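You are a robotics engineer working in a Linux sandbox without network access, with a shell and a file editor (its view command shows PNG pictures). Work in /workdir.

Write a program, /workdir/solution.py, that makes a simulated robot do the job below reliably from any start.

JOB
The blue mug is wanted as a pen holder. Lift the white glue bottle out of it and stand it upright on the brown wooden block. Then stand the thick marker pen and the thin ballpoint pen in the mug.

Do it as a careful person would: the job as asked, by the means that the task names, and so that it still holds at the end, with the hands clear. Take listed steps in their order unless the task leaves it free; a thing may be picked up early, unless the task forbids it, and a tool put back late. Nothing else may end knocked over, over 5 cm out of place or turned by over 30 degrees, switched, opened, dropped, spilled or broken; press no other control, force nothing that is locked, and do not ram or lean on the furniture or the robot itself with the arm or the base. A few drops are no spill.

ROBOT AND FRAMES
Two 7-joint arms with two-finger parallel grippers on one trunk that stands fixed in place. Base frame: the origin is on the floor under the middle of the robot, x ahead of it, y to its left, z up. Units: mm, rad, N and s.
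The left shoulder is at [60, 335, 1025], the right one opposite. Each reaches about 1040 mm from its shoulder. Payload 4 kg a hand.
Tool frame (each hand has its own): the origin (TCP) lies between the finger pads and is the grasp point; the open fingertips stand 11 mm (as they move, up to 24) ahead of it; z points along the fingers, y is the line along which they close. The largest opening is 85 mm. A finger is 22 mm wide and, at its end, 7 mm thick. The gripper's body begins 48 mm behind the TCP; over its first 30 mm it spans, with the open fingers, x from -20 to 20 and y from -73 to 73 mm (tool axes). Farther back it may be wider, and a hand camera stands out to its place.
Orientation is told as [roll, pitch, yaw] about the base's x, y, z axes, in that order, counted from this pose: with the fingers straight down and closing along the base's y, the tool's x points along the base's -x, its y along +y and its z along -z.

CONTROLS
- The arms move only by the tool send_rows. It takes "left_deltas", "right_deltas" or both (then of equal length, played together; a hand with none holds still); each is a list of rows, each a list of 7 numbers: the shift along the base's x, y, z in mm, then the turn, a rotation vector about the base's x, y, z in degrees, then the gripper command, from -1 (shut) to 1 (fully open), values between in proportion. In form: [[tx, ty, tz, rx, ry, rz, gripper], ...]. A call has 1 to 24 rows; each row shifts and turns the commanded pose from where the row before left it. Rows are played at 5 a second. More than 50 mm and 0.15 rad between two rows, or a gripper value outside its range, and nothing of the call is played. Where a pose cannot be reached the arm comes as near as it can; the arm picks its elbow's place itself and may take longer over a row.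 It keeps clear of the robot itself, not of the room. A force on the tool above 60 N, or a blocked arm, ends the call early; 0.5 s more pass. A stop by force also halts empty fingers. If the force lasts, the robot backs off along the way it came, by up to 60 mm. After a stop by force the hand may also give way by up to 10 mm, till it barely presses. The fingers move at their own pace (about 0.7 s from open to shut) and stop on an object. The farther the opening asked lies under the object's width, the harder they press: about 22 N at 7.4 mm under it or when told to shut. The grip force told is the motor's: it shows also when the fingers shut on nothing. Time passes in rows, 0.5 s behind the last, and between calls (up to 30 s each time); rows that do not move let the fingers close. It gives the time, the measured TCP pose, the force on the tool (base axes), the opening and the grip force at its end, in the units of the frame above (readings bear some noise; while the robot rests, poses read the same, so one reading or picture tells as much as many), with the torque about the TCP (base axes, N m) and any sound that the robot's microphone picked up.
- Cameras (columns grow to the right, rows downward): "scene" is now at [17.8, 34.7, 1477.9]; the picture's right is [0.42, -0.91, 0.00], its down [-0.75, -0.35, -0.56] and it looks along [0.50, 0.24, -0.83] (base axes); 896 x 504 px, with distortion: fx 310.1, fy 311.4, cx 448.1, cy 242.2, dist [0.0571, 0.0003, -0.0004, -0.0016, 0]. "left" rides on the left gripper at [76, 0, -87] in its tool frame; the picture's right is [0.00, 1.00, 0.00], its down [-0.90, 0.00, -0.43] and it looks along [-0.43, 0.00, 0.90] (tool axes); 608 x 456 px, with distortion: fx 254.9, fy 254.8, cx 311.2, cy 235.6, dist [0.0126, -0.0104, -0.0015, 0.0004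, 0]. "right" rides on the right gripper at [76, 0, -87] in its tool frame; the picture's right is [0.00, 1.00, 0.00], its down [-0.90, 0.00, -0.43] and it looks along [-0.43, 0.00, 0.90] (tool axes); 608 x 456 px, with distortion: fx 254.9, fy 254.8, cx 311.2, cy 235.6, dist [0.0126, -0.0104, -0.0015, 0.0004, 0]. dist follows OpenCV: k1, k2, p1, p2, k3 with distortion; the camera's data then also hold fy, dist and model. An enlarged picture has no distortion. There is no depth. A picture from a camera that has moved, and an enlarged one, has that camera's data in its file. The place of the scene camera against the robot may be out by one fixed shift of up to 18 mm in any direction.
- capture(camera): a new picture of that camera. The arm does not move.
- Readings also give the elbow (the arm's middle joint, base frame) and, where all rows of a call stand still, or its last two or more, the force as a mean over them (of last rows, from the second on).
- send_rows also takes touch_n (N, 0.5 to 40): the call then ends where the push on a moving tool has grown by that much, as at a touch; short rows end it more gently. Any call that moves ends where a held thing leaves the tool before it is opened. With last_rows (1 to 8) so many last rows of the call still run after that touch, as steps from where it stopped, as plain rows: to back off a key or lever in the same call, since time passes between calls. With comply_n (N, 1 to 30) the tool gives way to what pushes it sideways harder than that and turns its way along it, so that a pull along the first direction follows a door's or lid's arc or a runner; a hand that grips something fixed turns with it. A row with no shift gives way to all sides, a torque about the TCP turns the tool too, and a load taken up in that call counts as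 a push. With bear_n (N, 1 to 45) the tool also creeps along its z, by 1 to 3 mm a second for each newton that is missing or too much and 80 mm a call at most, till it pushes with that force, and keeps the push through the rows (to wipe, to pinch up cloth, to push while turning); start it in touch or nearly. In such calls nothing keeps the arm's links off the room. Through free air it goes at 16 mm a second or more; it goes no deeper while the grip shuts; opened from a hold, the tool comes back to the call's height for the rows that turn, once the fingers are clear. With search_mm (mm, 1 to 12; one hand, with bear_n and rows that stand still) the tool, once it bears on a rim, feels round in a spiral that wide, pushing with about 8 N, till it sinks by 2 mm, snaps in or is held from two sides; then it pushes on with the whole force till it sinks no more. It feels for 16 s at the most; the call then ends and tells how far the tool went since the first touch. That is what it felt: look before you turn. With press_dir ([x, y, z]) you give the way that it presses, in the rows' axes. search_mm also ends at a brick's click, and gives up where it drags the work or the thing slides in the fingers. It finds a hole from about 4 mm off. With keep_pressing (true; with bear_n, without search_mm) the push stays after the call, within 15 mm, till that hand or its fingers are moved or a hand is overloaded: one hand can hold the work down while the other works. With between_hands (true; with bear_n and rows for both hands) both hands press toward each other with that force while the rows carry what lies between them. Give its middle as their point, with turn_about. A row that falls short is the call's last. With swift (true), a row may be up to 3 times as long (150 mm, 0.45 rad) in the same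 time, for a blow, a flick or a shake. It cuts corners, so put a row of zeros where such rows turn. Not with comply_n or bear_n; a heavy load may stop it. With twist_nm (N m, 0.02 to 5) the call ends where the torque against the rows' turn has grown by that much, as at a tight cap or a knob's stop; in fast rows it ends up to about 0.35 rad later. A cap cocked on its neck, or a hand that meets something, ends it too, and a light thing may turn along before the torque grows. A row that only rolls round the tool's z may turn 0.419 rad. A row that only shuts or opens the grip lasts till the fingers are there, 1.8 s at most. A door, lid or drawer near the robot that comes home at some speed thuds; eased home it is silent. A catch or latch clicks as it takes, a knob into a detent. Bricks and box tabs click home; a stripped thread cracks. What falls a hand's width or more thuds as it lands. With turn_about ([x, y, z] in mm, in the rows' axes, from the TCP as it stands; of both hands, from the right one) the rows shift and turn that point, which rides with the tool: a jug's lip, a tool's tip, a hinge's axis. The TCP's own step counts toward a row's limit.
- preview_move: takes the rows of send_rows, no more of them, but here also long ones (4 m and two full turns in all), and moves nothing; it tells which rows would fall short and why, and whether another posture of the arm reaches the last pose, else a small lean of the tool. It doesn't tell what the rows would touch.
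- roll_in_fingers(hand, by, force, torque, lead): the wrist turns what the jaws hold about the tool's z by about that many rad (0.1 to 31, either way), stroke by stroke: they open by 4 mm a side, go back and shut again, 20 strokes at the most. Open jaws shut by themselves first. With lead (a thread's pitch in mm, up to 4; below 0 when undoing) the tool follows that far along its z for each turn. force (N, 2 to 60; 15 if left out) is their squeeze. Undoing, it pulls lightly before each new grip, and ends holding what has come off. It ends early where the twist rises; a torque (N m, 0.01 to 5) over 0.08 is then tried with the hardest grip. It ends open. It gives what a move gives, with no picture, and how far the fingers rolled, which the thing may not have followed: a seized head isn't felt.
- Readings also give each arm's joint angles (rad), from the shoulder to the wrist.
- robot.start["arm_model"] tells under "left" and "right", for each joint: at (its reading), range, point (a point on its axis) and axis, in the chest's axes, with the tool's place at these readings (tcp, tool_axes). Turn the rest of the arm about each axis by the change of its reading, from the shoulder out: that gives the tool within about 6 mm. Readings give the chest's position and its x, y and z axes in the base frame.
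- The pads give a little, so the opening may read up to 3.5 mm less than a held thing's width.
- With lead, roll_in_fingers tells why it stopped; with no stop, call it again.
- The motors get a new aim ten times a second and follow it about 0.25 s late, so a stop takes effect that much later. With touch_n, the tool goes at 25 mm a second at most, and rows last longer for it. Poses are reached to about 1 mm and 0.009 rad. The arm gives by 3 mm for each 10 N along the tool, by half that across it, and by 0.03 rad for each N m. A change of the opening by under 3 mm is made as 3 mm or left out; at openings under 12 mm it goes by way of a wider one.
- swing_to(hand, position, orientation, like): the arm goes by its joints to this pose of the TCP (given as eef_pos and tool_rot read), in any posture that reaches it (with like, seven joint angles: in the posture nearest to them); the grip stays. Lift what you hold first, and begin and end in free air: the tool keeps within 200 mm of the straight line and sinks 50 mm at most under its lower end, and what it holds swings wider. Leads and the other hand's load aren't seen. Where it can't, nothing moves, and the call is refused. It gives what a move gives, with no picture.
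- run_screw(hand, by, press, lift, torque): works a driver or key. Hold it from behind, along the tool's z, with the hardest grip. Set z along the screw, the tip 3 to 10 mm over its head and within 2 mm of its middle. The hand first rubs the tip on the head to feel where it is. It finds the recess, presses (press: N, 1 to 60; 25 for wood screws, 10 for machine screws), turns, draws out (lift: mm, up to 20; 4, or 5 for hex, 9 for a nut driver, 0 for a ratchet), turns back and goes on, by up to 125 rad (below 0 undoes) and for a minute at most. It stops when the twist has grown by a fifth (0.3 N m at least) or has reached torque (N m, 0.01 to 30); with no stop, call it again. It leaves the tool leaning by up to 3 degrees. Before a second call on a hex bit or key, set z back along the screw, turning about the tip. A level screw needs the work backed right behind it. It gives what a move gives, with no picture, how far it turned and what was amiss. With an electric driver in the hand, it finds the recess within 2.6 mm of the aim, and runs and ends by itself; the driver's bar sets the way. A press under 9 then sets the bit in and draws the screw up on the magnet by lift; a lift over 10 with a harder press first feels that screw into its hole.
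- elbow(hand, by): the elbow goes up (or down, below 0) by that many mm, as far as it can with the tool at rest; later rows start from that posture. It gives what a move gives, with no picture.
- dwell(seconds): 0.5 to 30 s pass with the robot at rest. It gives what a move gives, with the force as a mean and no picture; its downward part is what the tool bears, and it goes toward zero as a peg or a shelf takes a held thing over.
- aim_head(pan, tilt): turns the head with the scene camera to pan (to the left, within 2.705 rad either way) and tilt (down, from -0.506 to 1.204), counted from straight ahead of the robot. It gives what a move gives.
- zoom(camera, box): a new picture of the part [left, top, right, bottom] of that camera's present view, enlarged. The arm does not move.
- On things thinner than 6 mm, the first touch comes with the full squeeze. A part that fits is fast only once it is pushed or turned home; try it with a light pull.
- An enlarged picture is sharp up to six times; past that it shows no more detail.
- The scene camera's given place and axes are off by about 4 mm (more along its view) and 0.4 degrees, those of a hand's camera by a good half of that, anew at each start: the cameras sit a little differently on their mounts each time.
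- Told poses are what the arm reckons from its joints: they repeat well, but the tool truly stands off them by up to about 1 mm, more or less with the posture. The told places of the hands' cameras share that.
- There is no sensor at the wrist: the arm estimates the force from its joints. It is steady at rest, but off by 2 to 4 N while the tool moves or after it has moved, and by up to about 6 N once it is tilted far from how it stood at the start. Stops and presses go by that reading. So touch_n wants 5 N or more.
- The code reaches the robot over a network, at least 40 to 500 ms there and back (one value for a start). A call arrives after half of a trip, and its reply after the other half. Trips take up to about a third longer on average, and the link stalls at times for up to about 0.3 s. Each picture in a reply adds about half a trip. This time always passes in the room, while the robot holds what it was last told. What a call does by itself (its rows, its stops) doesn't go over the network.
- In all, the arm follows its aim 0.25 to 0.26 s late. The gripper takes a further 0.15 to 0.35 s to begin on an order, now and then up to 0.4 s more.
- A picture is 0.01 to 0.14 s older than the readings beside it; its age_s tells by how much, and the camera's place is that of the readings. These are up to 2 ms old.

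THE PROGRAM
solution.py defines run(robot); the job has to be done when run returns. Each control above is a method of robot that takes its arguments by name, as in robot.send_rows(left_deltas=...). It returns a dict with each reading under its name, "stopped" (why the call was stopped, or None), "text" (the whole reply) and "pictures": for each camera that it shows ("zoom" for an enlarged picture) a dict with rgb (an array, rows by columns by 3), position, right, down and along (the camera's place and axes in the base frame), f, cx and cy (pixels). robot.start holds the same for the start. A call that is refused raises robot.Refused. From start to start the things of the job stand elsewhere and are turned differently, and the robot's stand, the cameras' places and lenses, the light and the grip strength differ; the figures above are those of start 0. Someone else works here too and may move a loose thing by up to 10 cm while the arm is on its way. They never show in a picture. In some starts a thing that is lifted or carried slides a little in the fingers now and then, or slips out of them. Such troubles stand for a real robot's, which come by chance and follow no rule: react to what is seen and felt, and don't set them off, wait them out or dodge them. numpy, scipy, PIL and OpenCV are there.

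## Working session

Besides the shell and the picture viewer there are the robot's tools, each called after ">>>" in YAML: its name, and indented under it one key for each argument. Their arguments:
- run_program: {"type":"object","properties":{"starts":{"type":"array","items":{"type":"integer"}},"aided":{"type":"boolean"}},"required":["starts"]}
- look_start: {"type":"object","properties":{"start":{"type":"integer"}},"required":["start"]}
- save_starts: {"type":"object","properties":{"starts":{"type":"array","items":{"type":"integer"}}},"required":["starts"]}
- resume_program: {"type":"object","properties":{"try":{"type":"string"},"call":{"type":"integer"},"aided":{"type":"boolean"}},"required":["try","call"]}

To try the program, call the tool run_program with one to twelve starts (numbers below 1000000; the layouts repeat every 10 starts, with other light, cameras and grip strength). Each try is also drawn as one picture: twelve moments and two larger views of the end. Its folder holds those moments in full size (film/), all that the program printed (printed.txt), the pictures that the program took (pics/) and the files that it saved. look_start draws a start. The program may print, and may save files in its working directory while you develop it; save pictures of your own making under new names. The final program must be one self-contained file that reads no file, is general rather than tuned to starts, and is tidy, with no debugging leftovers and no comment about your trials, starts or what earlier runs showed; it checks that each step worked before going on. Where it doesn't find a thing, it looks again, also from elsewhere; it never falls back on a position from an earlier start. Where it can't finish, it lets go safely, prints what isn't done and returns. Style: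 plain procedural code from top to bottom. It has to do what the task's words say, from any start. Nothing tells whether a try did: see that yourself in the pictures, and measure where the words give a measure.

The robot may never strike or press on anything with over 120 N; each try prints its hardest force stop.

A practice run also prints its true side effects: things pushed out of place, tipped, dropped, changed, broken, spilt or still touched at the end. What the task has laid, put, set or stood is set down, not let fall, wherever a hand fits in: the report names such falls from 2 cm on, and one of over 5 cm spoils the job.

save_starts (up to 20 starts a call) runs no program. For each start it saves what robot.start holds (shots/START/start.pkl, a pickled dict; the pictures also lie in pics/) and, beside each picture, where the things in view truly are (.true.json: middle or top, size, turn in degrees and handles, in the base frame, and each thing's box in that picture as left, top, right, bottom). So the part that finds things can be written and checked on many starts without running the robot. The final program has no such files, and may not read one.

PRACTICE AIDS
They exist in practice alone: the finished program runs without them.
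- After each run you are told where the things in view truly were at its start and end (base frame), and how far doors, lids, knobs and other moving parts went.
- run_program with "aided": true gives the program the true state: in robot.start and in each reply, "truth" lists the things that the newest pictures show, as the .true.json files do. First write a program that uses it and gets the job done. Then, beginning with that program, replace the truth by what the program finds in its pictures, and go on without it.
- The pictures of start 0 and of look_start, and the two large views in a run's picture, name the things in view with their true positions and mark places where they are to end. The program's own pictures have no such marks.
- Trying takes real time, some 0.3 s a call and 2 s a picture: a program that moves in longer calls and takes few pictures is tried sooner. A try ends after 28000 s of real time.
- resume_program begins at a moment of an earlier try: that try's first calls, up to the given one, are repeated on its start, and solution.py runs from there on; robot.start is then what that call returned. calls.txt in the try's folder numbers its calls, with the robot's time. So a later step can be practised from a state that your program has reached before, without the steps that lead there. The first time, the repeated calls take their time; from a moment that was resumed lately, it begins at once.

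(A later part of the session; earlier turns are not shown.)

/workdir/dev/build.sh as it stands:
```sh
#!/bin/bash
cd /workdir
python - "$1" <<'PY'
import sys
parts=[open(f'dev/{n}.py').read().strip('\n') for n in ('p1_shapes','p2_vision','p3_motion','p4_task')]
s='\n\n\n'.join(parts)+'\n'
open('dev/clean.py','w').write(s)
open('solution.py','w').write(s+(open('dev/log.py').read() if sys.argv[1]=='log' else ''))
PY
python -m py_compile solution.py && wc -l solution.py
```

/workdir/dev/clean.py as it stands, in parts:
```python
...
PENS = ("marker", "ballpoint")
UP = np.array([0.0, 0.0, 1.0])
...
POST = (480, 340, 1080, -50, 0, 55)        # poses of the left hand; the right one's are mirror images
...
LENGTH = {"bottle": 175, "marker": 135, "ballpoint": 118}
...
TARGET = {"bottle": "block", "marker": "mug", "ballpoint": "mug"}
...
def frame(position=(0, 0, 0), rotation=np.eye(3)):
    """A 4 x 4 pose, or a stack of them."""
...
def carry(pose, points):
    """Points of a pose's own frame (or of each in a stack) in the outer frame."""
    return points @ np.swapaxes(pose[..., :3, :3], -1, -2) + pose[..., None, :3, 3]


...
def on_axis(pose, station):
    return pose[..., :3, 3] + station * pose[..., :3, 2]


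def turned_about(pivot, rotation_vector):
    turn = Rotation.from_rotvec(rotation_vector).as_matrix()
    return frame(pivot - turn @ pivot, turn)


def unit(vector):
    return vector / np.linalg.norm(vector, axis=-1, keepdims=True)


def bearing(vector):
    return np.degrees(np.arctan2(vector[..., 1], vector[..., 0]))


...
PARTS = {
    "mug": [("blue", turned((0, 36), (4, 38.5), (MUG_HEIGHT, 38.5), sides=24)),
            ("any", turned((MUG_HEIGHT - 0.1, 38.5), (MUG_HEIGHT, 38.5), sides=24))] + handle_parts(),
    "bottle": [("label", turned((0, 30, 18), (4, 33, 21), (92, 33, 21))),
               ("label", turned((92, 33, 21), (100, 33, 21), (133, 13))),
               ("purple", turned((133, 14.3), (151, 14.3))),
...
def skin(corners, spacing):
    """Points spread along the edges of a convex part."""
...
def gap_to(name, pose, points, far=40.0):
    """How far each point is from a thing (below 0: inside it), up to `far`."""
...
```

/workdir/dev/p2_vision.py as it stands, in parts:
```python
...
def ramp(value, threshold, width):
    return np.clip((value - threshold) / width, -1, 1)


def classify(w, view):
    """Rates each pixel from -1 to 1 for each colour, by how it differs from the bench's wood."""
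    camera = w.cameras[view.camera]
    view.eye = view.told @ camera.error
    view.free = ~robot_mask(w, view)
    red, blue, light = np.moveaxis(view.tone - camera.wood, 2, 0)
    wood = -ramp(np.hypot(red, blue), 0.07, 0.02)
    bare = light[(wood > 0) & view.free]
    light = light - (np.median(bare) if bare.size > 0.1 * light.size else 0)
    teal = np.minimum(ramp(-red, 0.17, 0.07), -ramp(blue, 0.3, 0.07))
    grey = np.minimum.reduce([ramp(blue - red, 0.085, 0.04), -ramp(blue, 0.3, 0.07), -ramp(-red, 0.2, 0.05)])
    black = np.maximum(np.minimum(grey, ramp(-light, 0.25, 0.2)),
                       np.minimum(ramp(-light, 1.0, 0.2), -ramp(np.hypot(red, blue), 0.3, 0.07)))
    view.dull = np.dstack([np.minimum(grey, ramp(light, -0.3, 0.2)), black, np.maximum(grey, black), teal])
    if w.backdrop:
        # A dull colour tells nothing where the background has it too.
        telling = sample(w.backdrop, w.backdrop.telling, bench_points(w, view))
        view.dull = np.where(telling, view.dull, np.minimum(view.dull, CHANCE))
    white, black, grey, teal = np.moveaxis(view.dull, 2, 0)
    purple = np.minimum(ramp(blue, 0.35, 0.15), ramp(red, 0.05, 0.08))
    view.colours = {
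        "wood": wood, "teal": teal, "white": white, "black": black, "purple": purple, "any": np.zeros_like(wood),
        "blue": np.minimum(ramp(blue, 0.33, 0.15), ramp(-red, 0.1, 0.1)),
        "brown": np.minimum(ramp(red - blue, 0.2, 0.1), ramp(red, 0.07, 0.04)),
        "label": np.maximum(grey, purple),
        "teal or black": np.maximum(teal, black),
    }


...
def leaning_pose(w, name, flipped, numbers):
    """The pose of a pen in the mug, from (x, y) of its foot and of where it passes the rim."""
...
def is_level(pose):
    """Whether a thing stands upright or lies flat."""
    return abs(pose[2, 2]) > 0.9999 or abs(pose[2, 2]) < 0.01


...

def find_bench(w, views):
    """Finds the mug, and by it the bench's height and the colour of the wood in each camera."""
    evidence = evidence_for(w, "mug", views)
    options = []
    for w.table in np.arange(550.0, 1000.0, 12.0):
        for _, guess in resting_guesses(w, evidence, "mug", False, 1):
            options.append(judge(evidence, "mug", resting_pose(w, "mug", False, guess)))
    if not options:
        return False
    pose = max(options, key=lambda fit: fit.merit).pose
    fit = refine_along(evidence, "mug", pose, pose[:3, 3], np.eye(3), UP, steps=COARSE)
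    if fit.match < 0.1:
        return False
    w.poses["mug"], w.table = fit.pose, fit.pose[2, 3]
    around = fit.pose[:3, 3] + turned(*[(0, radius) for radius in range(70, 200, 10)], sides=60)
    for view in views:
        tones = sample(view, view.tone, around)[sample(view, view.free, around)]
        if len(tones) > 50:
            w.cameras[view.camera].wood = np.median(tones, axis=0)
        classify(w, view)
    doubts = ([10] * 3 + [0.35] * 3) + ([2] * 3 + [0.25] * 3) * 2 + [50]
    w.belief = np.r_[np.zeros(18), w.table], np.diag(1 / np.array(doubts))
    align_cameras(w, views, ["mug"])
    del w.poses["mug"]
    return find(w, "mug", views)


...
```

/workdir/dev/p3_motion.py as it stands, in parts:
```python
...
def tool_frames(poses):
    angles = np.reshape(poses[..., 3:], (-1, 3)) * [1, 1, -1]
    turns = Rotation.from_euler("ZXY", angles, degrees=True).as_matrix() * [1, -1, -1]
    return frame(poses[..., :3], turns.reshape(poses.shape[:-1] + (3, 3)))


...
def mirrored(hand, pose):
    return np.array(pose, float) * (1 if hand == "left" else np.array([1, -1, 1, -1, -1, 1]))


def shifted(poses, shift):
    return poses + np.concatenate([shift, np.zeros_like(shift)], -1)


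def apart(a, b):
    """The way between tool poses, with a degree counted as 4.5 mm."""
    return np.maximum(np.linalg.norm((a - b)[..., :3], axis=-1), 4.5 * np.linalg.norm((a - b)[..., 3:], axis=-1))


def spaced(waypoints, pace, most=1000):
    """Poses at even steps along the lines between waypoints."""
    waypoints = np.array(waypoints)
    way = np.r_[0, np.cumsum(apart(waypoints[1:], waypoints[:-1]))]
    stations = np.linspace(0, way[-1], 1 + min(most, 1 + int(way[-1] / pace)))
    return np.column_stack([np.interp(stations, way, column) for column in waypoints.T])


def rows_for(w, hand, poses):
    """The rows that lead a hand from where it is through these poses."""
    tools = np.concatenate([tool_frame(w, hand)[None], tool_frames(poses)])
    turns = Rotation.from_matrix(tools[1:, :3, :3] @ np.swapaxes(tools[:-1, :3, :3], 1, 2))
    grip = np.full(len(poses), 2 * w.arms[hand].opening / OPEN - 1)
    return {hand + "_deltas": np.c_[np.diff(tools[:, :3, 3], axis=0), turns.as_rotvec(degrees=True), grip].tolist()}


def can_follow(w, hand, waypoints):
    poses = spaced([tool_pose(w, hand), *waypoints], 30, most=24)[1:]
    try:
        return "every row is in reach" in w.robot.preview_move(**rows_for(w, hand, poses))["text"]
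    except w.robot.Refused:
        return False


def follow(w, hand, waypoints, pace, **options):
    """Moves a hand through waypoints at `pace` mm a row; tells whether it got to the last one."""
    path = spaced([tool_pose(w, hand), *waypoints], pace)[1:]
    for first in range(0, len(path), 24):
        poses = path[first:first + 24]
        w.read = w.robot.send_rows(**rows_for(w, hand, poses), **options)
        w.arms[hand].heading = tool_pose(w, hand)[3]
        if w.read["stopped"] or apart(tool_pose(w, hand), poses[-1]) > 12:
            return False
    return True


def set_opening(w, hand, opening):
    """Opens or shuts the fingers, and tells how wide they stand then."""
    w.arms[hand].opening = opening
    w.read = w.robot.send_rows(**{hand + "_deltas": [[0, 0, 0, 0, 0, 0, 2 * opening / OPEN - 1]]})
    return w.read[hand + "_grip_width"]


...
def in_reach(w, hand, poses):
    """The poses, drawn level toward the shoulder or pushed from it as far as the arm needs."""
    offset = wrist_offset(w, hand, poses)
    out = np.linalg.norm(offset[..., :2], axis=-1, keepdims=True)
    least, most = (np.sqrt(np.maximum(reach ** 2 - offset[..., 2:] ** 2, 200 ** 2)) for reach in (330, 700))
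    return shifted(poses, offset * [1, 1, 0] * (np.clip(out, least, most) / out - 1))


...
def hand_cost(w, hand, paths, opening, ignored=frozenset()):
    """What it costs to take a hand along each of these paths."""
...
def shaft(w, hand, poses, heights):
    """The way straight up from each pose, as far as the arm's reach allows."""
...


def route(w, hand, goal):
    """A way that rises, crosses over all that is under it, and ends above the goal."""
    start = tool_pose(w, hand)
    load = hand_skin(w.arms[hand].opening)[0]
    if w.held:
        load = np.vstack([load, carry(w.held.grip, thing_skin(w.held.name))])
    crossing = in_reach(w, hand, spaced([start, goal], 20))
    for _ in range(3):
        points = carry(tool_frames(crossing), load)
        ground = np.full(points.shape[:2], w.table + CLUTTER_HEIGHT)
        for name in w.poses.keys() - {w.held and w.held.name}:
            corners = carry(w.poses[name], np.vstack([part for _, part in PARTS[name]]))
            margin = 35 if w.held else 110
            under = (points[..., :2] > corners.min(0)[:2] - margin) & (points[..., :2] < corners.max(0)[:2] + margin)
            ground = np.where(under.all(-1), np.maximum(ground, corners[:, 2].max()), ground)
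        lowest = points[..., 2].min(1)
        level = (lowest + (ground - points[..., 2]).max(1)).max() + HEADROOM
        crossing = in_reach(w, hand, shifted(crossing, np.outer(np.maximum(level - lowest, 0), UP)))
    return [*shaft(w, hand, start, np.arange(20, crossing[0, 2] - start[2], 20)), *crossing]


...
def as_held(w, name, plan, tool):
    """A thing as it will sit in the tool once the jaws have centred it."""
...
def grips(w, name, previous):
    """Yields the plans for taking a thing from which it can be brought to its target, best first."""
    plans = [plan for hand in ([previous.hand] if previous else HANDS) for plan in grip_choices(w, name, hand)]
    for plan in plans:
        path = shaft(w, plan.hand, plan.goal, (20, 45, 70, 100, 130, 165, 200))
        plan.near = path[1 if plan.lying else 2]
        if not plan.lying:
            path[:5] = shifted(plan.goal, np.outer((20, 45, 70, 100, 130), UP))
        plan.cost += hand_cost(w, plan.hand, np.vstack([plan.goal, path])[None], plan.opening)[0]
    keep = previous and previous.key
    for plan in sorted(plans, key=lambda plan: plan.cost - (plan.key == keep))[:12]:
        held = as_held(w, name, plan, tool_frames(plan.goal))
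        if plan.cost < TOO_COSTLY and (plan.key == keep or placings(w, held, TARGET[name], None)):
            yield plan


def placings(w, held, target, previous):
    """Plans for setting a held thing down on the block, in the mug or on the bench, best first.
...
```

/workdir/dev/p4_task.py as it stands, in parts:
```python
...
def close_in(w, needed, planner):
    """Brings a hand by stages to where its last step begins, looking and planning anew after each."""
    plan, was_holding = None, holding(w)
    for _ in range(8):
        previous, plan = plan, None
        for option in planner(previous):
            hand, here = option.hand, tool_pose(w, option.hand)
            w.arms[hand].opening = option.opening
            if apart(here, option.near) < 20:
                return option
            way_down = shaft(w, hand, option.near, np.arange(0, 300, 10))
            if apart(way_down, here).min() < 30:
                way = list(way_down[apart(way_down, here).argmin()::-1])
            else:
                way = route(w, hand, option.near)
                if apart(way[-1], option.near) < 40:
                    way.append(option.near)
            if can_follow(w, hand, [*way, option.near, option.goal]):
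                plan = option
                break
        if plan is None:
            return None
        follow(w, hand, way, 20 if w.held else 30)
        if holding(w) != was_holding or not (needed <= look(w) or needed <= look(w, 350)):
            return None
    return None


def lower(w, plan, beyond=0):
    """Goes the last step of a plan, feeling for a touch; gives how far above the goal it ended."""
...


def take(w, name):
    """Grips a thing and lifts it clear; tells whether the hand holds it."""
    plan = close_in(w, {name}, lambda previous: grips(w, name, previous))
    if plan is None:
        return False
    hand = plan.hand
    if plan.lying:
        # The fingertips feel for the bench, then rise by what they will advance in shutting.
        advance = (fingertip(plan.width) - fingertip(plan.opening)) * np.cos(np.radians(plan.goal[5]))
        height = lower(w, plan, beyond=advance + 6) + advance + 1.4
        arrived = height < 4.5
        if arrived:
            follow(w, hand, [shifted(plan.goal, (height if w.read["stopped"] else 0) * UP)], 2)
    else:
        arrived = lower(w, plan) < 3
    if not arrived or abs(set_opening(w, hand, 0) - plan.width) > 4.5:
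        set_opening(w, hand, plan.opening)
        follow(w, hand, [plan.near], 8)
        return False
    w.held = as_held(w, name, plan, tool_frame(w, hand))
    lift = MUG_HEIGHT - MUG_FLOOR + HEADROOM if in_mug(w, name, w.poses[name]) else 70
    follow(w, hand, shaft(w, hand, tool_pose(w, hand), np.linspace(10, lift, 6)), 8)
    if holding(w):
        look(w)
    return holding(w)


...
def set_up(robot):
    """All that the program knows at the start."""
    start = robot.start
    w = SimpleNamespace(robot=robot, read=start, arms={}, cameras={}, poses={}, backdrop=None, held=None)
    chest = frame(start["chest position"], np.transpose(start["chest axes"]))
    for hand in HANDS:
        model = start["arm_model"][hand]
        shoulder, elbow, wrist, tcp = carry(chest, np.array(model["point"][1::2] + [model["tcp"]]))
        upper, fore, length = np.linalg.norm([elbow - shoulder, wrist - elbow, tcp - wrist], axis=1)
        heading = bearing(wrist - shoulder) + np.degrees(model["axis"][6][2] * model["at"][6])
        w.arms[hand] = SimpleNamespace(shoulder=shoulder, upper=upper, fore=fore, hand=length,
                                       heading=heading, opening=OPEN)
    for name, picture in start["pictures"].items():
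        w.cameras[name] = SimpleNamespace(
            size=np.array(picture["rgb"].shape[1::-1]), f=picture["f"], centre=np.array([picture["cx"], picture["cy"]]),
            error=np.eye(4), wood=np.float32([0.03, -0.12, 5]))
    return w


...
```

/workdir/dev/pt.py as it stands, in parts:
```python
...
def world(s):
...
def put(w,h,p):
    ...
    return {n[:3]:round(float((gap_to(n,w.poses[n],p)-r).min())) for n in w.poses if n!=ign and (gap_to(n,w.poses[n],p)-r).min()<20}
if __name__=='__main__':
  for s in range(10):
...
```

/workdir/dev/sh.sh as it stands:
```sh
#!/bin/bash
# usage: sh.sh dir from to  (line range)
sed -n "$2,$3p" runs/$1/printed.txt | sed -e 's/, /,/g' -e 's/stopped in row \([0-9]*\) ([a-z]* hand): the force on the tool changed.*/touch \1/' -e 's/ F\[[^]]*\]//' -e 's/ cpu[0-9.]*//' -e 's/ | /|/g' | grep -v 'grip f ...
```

```bash
cd /workdir; bash dev/sh.sh 013_start53 1 400 | grep -v LOOK | cut -c1-150 | tail -75
```

```text
  plan right cost4.70 goal[529,-127,791,-105,0,-36] ('right',-1,36,15,20) 
   t90 r n24 [524,-150,946,-88,0,-26] w39.7 q[-0.1,0.5,-0.3,1.6,-0.4,1.0,-1.5]  
   t92 r n3 [529,-127,946,-105,0,-36] w39.7 q[-0.2,0.5,-0.3,1.8,-0.7,0.7,-1.5]  
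  plan right cost4.86 goal[533,-125,795,-104,0,-36] ('right',-1,36,15,20) 
   t96 r n4 [534,-125,840,-104,0,-36] w39.7 q[-0.2,0.7,-0.4,1.9,-0.7,0.5,-1.3]  
  plan right cost4.86 goal[532,-127,796,-104,0,-36] ('right',-1,36,15,20) 
   t102 r n1 [532,-127,841,-104,0,-36] w39.7 q[-0.2,0.7,-0.4,1.9,-0.7,0.5,-1.2]  
   t104 r n9 [532,-126,809,-104,0,-36] w39.7 q[-0.3,0.8,-0.5,1.9,-0.8,0.4,-1.2]  
   t109 r n20 [532,-126,790,-104,0,-36] w40.0 q[-0.3,0.9,-0.5,1.9,-0.8,0.3,-1.1]  
   t111 r n4 [532,-127,795,-104,0,-36] w39.7 q[-0.3,0.8,-0.5,1.9,-0.8,0.4,-1.1]  
   t113 r n1 [532,-127,795,-104,0,-36] w16.7 q[-0.3,0.8,-0.5,1.9,-0.8,0.4,-1.1]  
   t114 r n9 [532,-127,838,-104,0,-36] w0.0 q[-0.2,0.7,-0.4,1.9,-0.7,0.5,-1.2] STOP stopped in row 6 (right hand): the held thing left the tool; the c
The marker has left the fingers.
   t120 r n24 [494,-285,1018,10,0,32] w0.0 q[-0.3,0.0,-0.4,2.1,-0.1,0.5,0.2]  
   t124 r n7 [480,-339,1080,50,0,55] w0.0 q[-0.7,0.2,-0.0,2.0,-1.1,1.2,2.1]  
   t125 r n1 [480,-339,1080,50,0,55] w85.2 q[-0.7,0.2,-0.0,2.0,-1.1,1.2,2.1]  
   elbow {'hand': 'right','by': 200} [-0.7,0.2,-0.0,2.0,-1.1,1.2,2.1] None
CLOSE_IN {'marker'} None
  plan left cost1.73 goal[561,-11,796,77,0,-42] ('left',1,42,0,20) 
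   t137 l n24 [559,3,1016,72,0,-38] w38.4 q[0.2,0.7,-0.2,1.1,-0.5,1.3,-1.4]  
   t138 l n1 [560,-11,1016,77,0,-42] w38.4 q[0.1,0.7,-0.2,1.2,-0.6,1.2,-1.4]  
  plan left cost1.73 goal[563,-8,792,77,0,-42] ('left',1,42,0,20) 
   t144 l n7 [563,-8,838,77,0,-42] w38.4 q[0.1,0.9,-0.2,1.4,-0.7,0.9,-1.1]  
  plan left cost1.74 goal[564,-10,792,76,0,-42] ('left',1,42,0,20) 
   t148 l n1 [564,-10,836,76,0,-42] w38.4 q[0.1,1.0,-0.2,1.4,-0.7,1.0,-1.1]  
   t150 l n8 [564,-10,804,76,0,-42] w38.4 q[0.1,1.0,-0.2,1.4,-0.7,0.9,-1.1]  
   t155 l n20 [564,-10,787,76,0,-42] w38.4 q[0.1,1.0,-0.2,1.4,-0.7,0.9,-1.1] STOP touch 20
   t157 l n2 [564,-10,790,76,0,-42] w38.4 q[0.1,1.0,-0.2,1.4,-0.7,0.9,-1.1]  
   t158 l n1 [564,-10,790,75,0,-42] w20.5 q[0.1,1.0,-0.2,1.4,-0.7,0.9,-1.1]  
   t161 l n9 [564,-10,860,75,0,-42] w20.5 q[0.1,0.9,-0.2,1.3,-0.7,1.0,-1.2]  
CLOSE_IN {'mug'} marker
  plan left cost1.45 goal[731,69,905,-26,-2,40]  [-4.1 -2.2  7.6  4.  -5.9 -0.1]
   t170 l n24 [697,45,1009,2,-2,18] w20.1 q[0.5,0.8,-0.0,0.9,0.2,1.2,-0.5]  
   t173 l n8 [746,67,1018,-26,-2,40] w20.1 q[0.2,0.6,-0.3,1.3,0.1,0.5,0.0]  
  plan left cost0.75 goal[730,68,905,-26,-2,37]  [-4.1 -2.2  7.6  4.  -5.9 -0.1]
   t177 l n2 [746,64,1018,-26,-2,37] w20.1 q[0.2,0.7,-0.3,1.2,0.1,0.6,0.0]  
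   t183 l n24 [735,67,924,-26,-2,37] w20.1 q[0.2,0.7,-0.3,1.4,0.1,0.4,0.0]  
   t184 l n2 [732,68,916,-26,-2,36] w20.1 q[0.2,0.7,-0.2,1.4,0.2,0.4,0.0]  
   t187 l n12 [730,66,905,-26,-2,36] w20.1 q[0.2,0.8,-0.2,1.4,0.2,0.3,0.0]  
   t192 l n1 [730,67,905,-26,-2,36] w30.1 q[0.2,0.8,-0.2,1.4,0.2,0.3,0.0]  
   t195 l n10 [715,76,957,-26,-2,36] w30.1 q[0.2,0.7,-0.3,1.5,0.1,0.4,0.0]  
   t198 l n14 [479,340,1080,-50,0,55] w30.1 q[-1.7,0.8,-1.7,2.0,0.0,0.6,1.0]  
   t201 l n1 [480,340,1080,-50,0,55] w85.2 q[-1.7,0.8,-1.7,2.0,0.0,0.6,1.0]  
   elbow {'hand': 'left','by': 200} [-1.4,0.3,-0.9,2.0,-0.9,1.0,2.0] None
CLOSE_IN {'ballpoint'} None
  plan left cost1.94 goal[620,-30,792,90,0,-42] ('left',-1,42,0,20) 
   t216 l n24 [610,-1,1014,79,0,-35] w28.8 q[0.1,0.8,-0.3,1.0,-0.4,1.3,-1.6]  
   t217 l n2 [620,-29,1012,90,0,-42] w28.8 q[0.1,0.8,-0.3,1.1,-0.5,1.1,-1.7]  
  plan left cost2.03 goal[621,-29,792,90,0,-42] ('left',-1,42,0,20) 
   t223 l n7 [621,-29,836,90,0,-42] w28.8 q[0.1,1.0,-0.4,1.3,-0.6,0.8,-1.4]  
  plan left cost1.98 goal[621,-28,792,90,0,-42] ('left',-1,42,0,20) 
   t228 l n1 [622,-28,838,89,0,-42] w28.8 q[0.1,1.0,-0.4,1.3,-0.6,0.8,-1.4]  
   t231 l n9 [621,-29,803,90,0,-42] w28.8 q[0.1,1.1,-0.4,1.3,-0.6,0.7,-1.4]  
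   t236 l n19 [621,-28,788,90,0,-42] w28.8 q[0.1,1.1,-0.4,1.3,-0.6,0.7,-1.3]  
   t237 l n2 [621,-28,790,90,0,-42] w28.8 q[0.1,1.1,-0.4,1.3,-0.6,0.7,-1.4]  
   t239 l n1 [621,-28,790,90,0,-42] w9.3 q[0.1,1.1,-0.4,1.3,-0.6,0.7,-1.4]  
   t242 l n9 [621,-28,861,89,0,-42] w9.3 q[0.1,1.0,-0.4,1.3,-0.6,0.8,-1.5]  
CLOSE_IN {'mug'} ballpoint
  plan left cost4.09 goal[705,89,893,13,0,45]  [33.5  0.1  3.4 -4.  18.8  1.7]
   t252 l n24 [682,61,1045,33,0,22] w8.7 q[0.6,0.8,0.0,0.7,0.3,1.5,-1.1]  
   t254 l n7 [711,90,1051,13,0,45] w8.7 q[0.6,0.6,0.1,1.3,0.7,0.8,-1.2]  
  plan left cost3.11 goal[706,86,897,13,0,42]  [33.5  0.1  3.4 -4.  18.8  1.7]
   t260 l n3 [712,88,1008,13,0,42] w8.7 q[0.6,0.6,0.1,1.4,0.7,0.7,-1.2]  
  plan left cost3.11 goal[705,86,897,13,0,42]  [33.5  0.1  3.4 -4.  18.8  1.7]
   t266 l n1 [712,88,1008,13,0,42] w8.7 q[0.6,0.6,0.1,1.4,0.7,0.7,-1.2]  
   t271 l n24 [707,86,912,13,0,42] w8.7 q[0.7,0.7,0.2,1.5,0.8,0.5,-1.4]  
   t272 l n1 [706,86,910,13,0,42] w8.7 q[0.7,0.7,0.2,1.5,0.8,0.5,-1.4]  
   t276 l n13 [706,87,897,13,0,42] w8.7 q[0.7,0.8,0.2,1.5,0.8,0.5,-1.5]  
   t281 l n1 [706,87,897,13,0,42] w20.8 q[0.7,0.8,0.2,1.5,0.8,0.5,-1.5]  
   t284 l n10 [687,81,948,13,0,42] w20.8 q[0.7,0.7,0.2,1.5,0.8,0.6,-1.4]  
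   t288 l n13 [481,340,1080,-50,0,55] w20.8 q[-0.1,0.2,0.7,2.0,2.0,-1.3,-1.0]  
   t291 l n1 [480,340,1080,-50,0,55] w85.2 q[-0.1,0.2,0.7,2.0,2.0,-1.3,-1.0]  
   elbow {'hand': 'left','by': 200} [-0.1,0.2,0.7,2.0,2.0,-1.3,-1.0] None
Done: the glue bottle stands on the block,and both pens stand in the mug.
real 239 48
```

```bash
cd /workdir; cp -r dev dev_bak_013; python - <<'PY'
import re
def sub(f,a,b):
    s=open(f).read(); assert s.count(a)==1,(f,a,s.count(a)); open(f,'w').write(s.replace(a,b))
V,M,T='dev/p2_vision.py','dev/p3_motion.py','dev/p4_task.py'
sub(V,'np.minimum(ramp(red - blue, 0.2, 0.1), ramp(red, 0.07, 0.04))','np.minimum(ramp(red - blue, 0.15, 0.06), ramp(red, 0.065, 0.03))')
sub(V,'doubts = ([10] * 3 + [0.35] * 3) + ([2] * 3 + [0.25] * 3) * 2 + [50]','doubts = [10, 10, 10, 0.35, 0.35, 0.35] + [2.5, 2.5, 3.5, 0.25, 0.25, 0.25] * 2 + [50]')
sub(V,'''def find_bench(w, views):''','''def note_bench_height(w, height):
    """Adds a felt height of the bench, good to a millimetre, to what is believed."""
    believed, weights = w.belief
    both = np.vstack([weights, np.eye(19)[18]])
    w.belief = np.linalg.lstsq(both, np.r_[weights @ believed, height], rcond=None)[0], both


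def find_bench(w, views):''')
sub(M,'''    crossing = in_reach(w, hand, spaced([start, goal], 20))
''','''    halfway = (start + goal) / 2
    if not w.held and apart(start, goal) > 200:
        halfway[5] = min(halfway[5], 15)  # with the fingers hanging, the wrist cannot flip over
    crossing = in_reach(w, hand, spaced([start, halfway, goal], 20))
''')
sub(M,'''        plan.cost += hand_cost(w, plan.hand, np.vstack([plan.goal, path])[None], plan.opening)[0]
''','''        plan.cost += hand_cost(w, plan.hand, np.vstack([plan.goal, path])[None], plan.opening)[0]
        plan.cost += sum(1.5 * np.exp(-apart(plan.goal, goal) / 100) for goal in w.missed)
''')
sub(T,'''        height = lower(w, plan, beyond=advance + 6) + advance + 1.4
        arrived = height < 4.5
        if arrived:
            follow(w, hand, [shifted(plan.goal, (height if w.read["stopped"] else 0) * UP)], 2)
    else:
        arrived = lower(w, plan) < 3
    if not arrived or abs(set_opening(w, hand, 0) - plan.width) > 4.5:
        set_opening(w, hand, plan.opening)
        follow(w, hand, [plan.near], 8)
        return False
''','''        height = lower(w, plan, beyond=advance + 14) + advance + 1.4
        felt, arrived = w.read["stopped"], height < 7
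        if arrived:
            follow(w, hand, [shifted(plan.goal, (height if felt else 0) * UP)], 2)
    else:
        felt, arrived = False, lower(w, plan) < 3
    if not arrived or abs(set_opening(w, hand, 0) - plan.width) > 4.5:
        w.missed.append(plan.goal)
        set_opening(w, hand, plan.opening)
        follow(w, hand, [plan.near], 8)
        return False
    if felt and name in PENS:
        note_bench_height(w, w.table + height)
        w.poses[name] = frame(height * UP) @ w.poses[name]
''')
sub(T,'backdrop=None, held=None)','backdrop=None, held=None, missed=[])')
PY
grep -n "touch" runs/013_start5*/printed.txt | head -3 | cut -c1-250; cat runs/013_start53/calls.txt | head -20
```

```text
1 1.5 s aim_head
2 6.9 s send_rows
3 12.2 s send_rows
4 12.6 s zoom
5 13.2 s zoom
6 13.8 s zoom
7 15.3 s zoom
8 15.8 s zoom
9 16.4 s zoom
10 20.2 s preview_move
11 23.7 s send_rows
12 24.1 s zoom
13 24.7 s zoom
14 25.3 s zoom
15 28.1 s send_rows
16 31.9 s send_rows
17 35.0 s send_rows
18 37.1 s send_rows
19 41.0 s send_rows
20 41.3 s zoom
```

```bash
cd /workdir; python - <<'PY'
def sub(f,a,b):
    s=open(f).read(); assert s.count(a)==1,(f,a,s.count(a)); open(f,'w').write(s.replace(a,b))
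V,M,T='dev/p2_vision.py','dev/p3_motion.py','dev/p4_task.py'
sub(T,'if felt and name in PENS:','if felt and name in PENS and is_level(w.poses[name]):')
sub(T,'''            way_down = shaft(w, hand, option.near, np.arange(0, 300, 10))
            if apart(way_down, here).min() < 30:
                way = list(way_down[apart(way_down, here).argmin()::-1])
            else:
                way = route(w, hand, option.near)
                if apart(way[-1], option.near) < 40:
                    way.append(option.near)
            if can_follow(w, hand, [*way, option.near, option.goal]):
                plan = option
                break
        if plan is None:
            return None
        follow(w, hand, way, 20 if w.held else 30)
''','''            way_down = shaft(w, hand, option.near, np.arange(0, 300, 10))
            above = apart(way_down, here).min() < 30
            way = way_down[apart(way_down, here).argmin()::-1] if above else route(w, hand, option.near)
            if can_follow(w, hand, [*way, option.near, option.goal]):
                plan = option
                break
        if plan is None:
            return None
        if not above:
            follow(w, hand, way, 20 if w.held else 30)
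        elif not follow(w, hand, way, 10, touch_n=12):
            w.missed.append(plan.goal)
''')
sub(M,'''        w.read = w.robot.send_rows(**rows_for(w, hand, poses), **options)
        w.arms[hand].heading''','''        try:
            w.read = w.robot.send_rows(**rows_for(w, hand, poses), **options)
        except w.robot.Refused:
            return False
        w.arms[hand].heading''')
PY
bash dev/build.sh log; cat > dev/pt2.py <<'PY'
# random displacements of things: is there still a plan?
import sys
src=open('dev/pt.py').read().split("if __name__")[0]; exec(src)
rng=np.random.default_rng(int(sys.argv[1])); N=int(sys.argv[2]); spin=float(sys.argv[3])
def free(w,n):
    pts=carry(w.poses[n],np.vstack([skin(c,8) for _,c in PARTS[n]]))
    if pts[:,0].min()<w.front+5: return False
    return all(gap_to(k,w.poses[k],pts).min()>8 and (k!='mug' or np.linalg.norm(pts[:,:2]-w.poses[k][:2,3],axis=1).min()>45) for k in w.poses if k!=n and not(n=='mug' and k=='bottle'))
bad=0
for i in range(N):
    s=i%10; w=world(s); n=rng.choice(['marker','ballpoint','marker','ballpoint','mug','block'])
    old=dict(w.poses)
    for _ in range(100):
        a=rng.uniform(0,6.283); d=rng.uniform(50,100)
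        c=on_axis(old[n],LENGTH.get(n,0)/2)
        M=frame([d*np.cos(a),d*np.sin(a),0])@turned_about(c,np.radians(rng.uniform(-spin,spin))*UP)
        w.poses[n]=M@old[n]
        if n=='mug': w.poses['bottle']=M@old['bottle']
        if free(w,n): break
    out=f'{i} L{s} moved {n} to {on_axis(w.poses[n],LENGTH.get(n,0)/2)[:2]} mug {w.poses["mug"][:2,3]} block {w.poses["block"][:2,3]}'; fail=False
    for k in TARGET:
        g=next(grips(w,k,None),None)
        if g is None: out+=f' | NO GRIP {k} @{on_axis(w.poses[k],LENGTH[k]/2)[:2]} y{bearing(w.poses[k][:3,2]):.0f}'; fail=True; break
        h=g.hand; put(w,h,g.goal); w.held=as_held(w,k,g,tool_frames(g.goal)); w.arms[h].opening=0
        p=placings(w,w.held,TARGET[k],None)[0]; P=tool_frames(p.goal)@w.held.grip
        out+=f' | {k[:3]} {g.cost:.1f} {p.cost:.1f}'
        if k=='bottle': w.poses[k]=frame(8*UP)@P
        else:
            d=unit((on_axis(P,LENGTH[k]-w.held.foot)-on_axis(P,w.held.foot))[:2]); w.poses[k]=leaning_pose(w,k,w.held.foot>0,np.r_[-20*d,30*d])
        w.held=None; put(w,h,mirrored(h,POST))
    bad+=fail
    if fail: print(out,flush=True)
print('bad',bad,'of',N)
PY
(time python dev/pt2.py 1 60 30) 2>&1 | tail -20 & (python dev/pt2.py 2 60 180 2>&1 | tail -20 > my/p2.txt); wait; cat my/p2.txt
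```

```text
1268 solution.py
bad 0 of 60

real	6m41.745s
user	6m34.781s
sys	0m5.988s
bad 0 of 60
```

```bash
cd /workdir; grep -n -B3 "left the fingers" runs/01*/printed.txt | sed -e 's/ F\[[^]]*\]//' | grep -v LOOK | cut -c1-220 | head -50
```

```text
runs/011_start40/printed.txt-11-   t35 r n20 [764, 117, 920, 33, 0, 70] w85.2 q[0.3, 1.0, -0.4, 1.5, -0.2, -0.5, 0.6]  {"right joints allow a turn about the tool's z of": [6.109, -6.109]}
runs/011_start40/printed.txt-12-   t37 r n1 [764, 117, 921, 33, 0, 70] w29.3 q[0.3, 1.0, -0.4, 1.5, -0.2, -0.5, 0.6]  {"right joints allow a turn about the tool's z of": [6.109, -6.109]}
runs/011_start40/printed.txt-13-   t40 r n15 [764, 117, 1019, 33, 0, 70] w0.0 q[0.4, 0.8, -0.4, 1.4, -0.4, -0.3, 0.6] STOP stopped in row 14 (right hand): the held thing left the tool; the commanded pose is now th {"righ
runs/011_start40/printed.txt:14:The bottle has left the fingers.
--
runs/012_start40/printed.txt-98-   t168 r n21 [659, 247, 905, 44, 0, 70] w85.2 q[0.5, 1.0, -0.5, 1.5, -0.2, -0.6, 0.5]  
runs/012_start40/printed.txt-99-   t170 r n1 [659, 247, 905, 44, 0, 70] w29.3 q[0.5, 1.0, -0.5, 1.5, -0.2, -0.6, 0.5]  
runs/012_start40/printed.txt-100-   t172 r n9 [658, 248, 965, 44, 0, 70] w0.0 q[0.5, 0.9, -0.4, 1.5, -0.3, -0.5, 0.6] STOP stopped in row 8 (right hand): the held thing left the tool; the commanded  
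runs/012_start40/printed.txt:101:The bottle has left the fingers.
--
runs/013_start53/printed.txt-50-   t111 r n4 [532, -127, 795, -104, 0, -36] w39.7 q[-0.3, 0.8, -0.5, 1.9, -0.8, 0.4, -1.1]  
runs/013_start53/printed.txt-51-   t113 r n1 [532, -127, 795, -104, 0, -36] w16.7 q[-0.3, 0.8, -0.5, 1.9, -0.8, 0.4, -1.1]  
runs/013_start53/printed.txt-52-   t114 r n9 [532, -127, 838, -104, 0, -36] w0.0 q[-0.2, 0.7, -0.4, 1.9, -0.7, 0.5, -1.2] STOP stopped in row 6 (right hand): the held thing left the tool; the commanded  
runs/013_start53/printed.txt:53:The marker has left the fingers.
```

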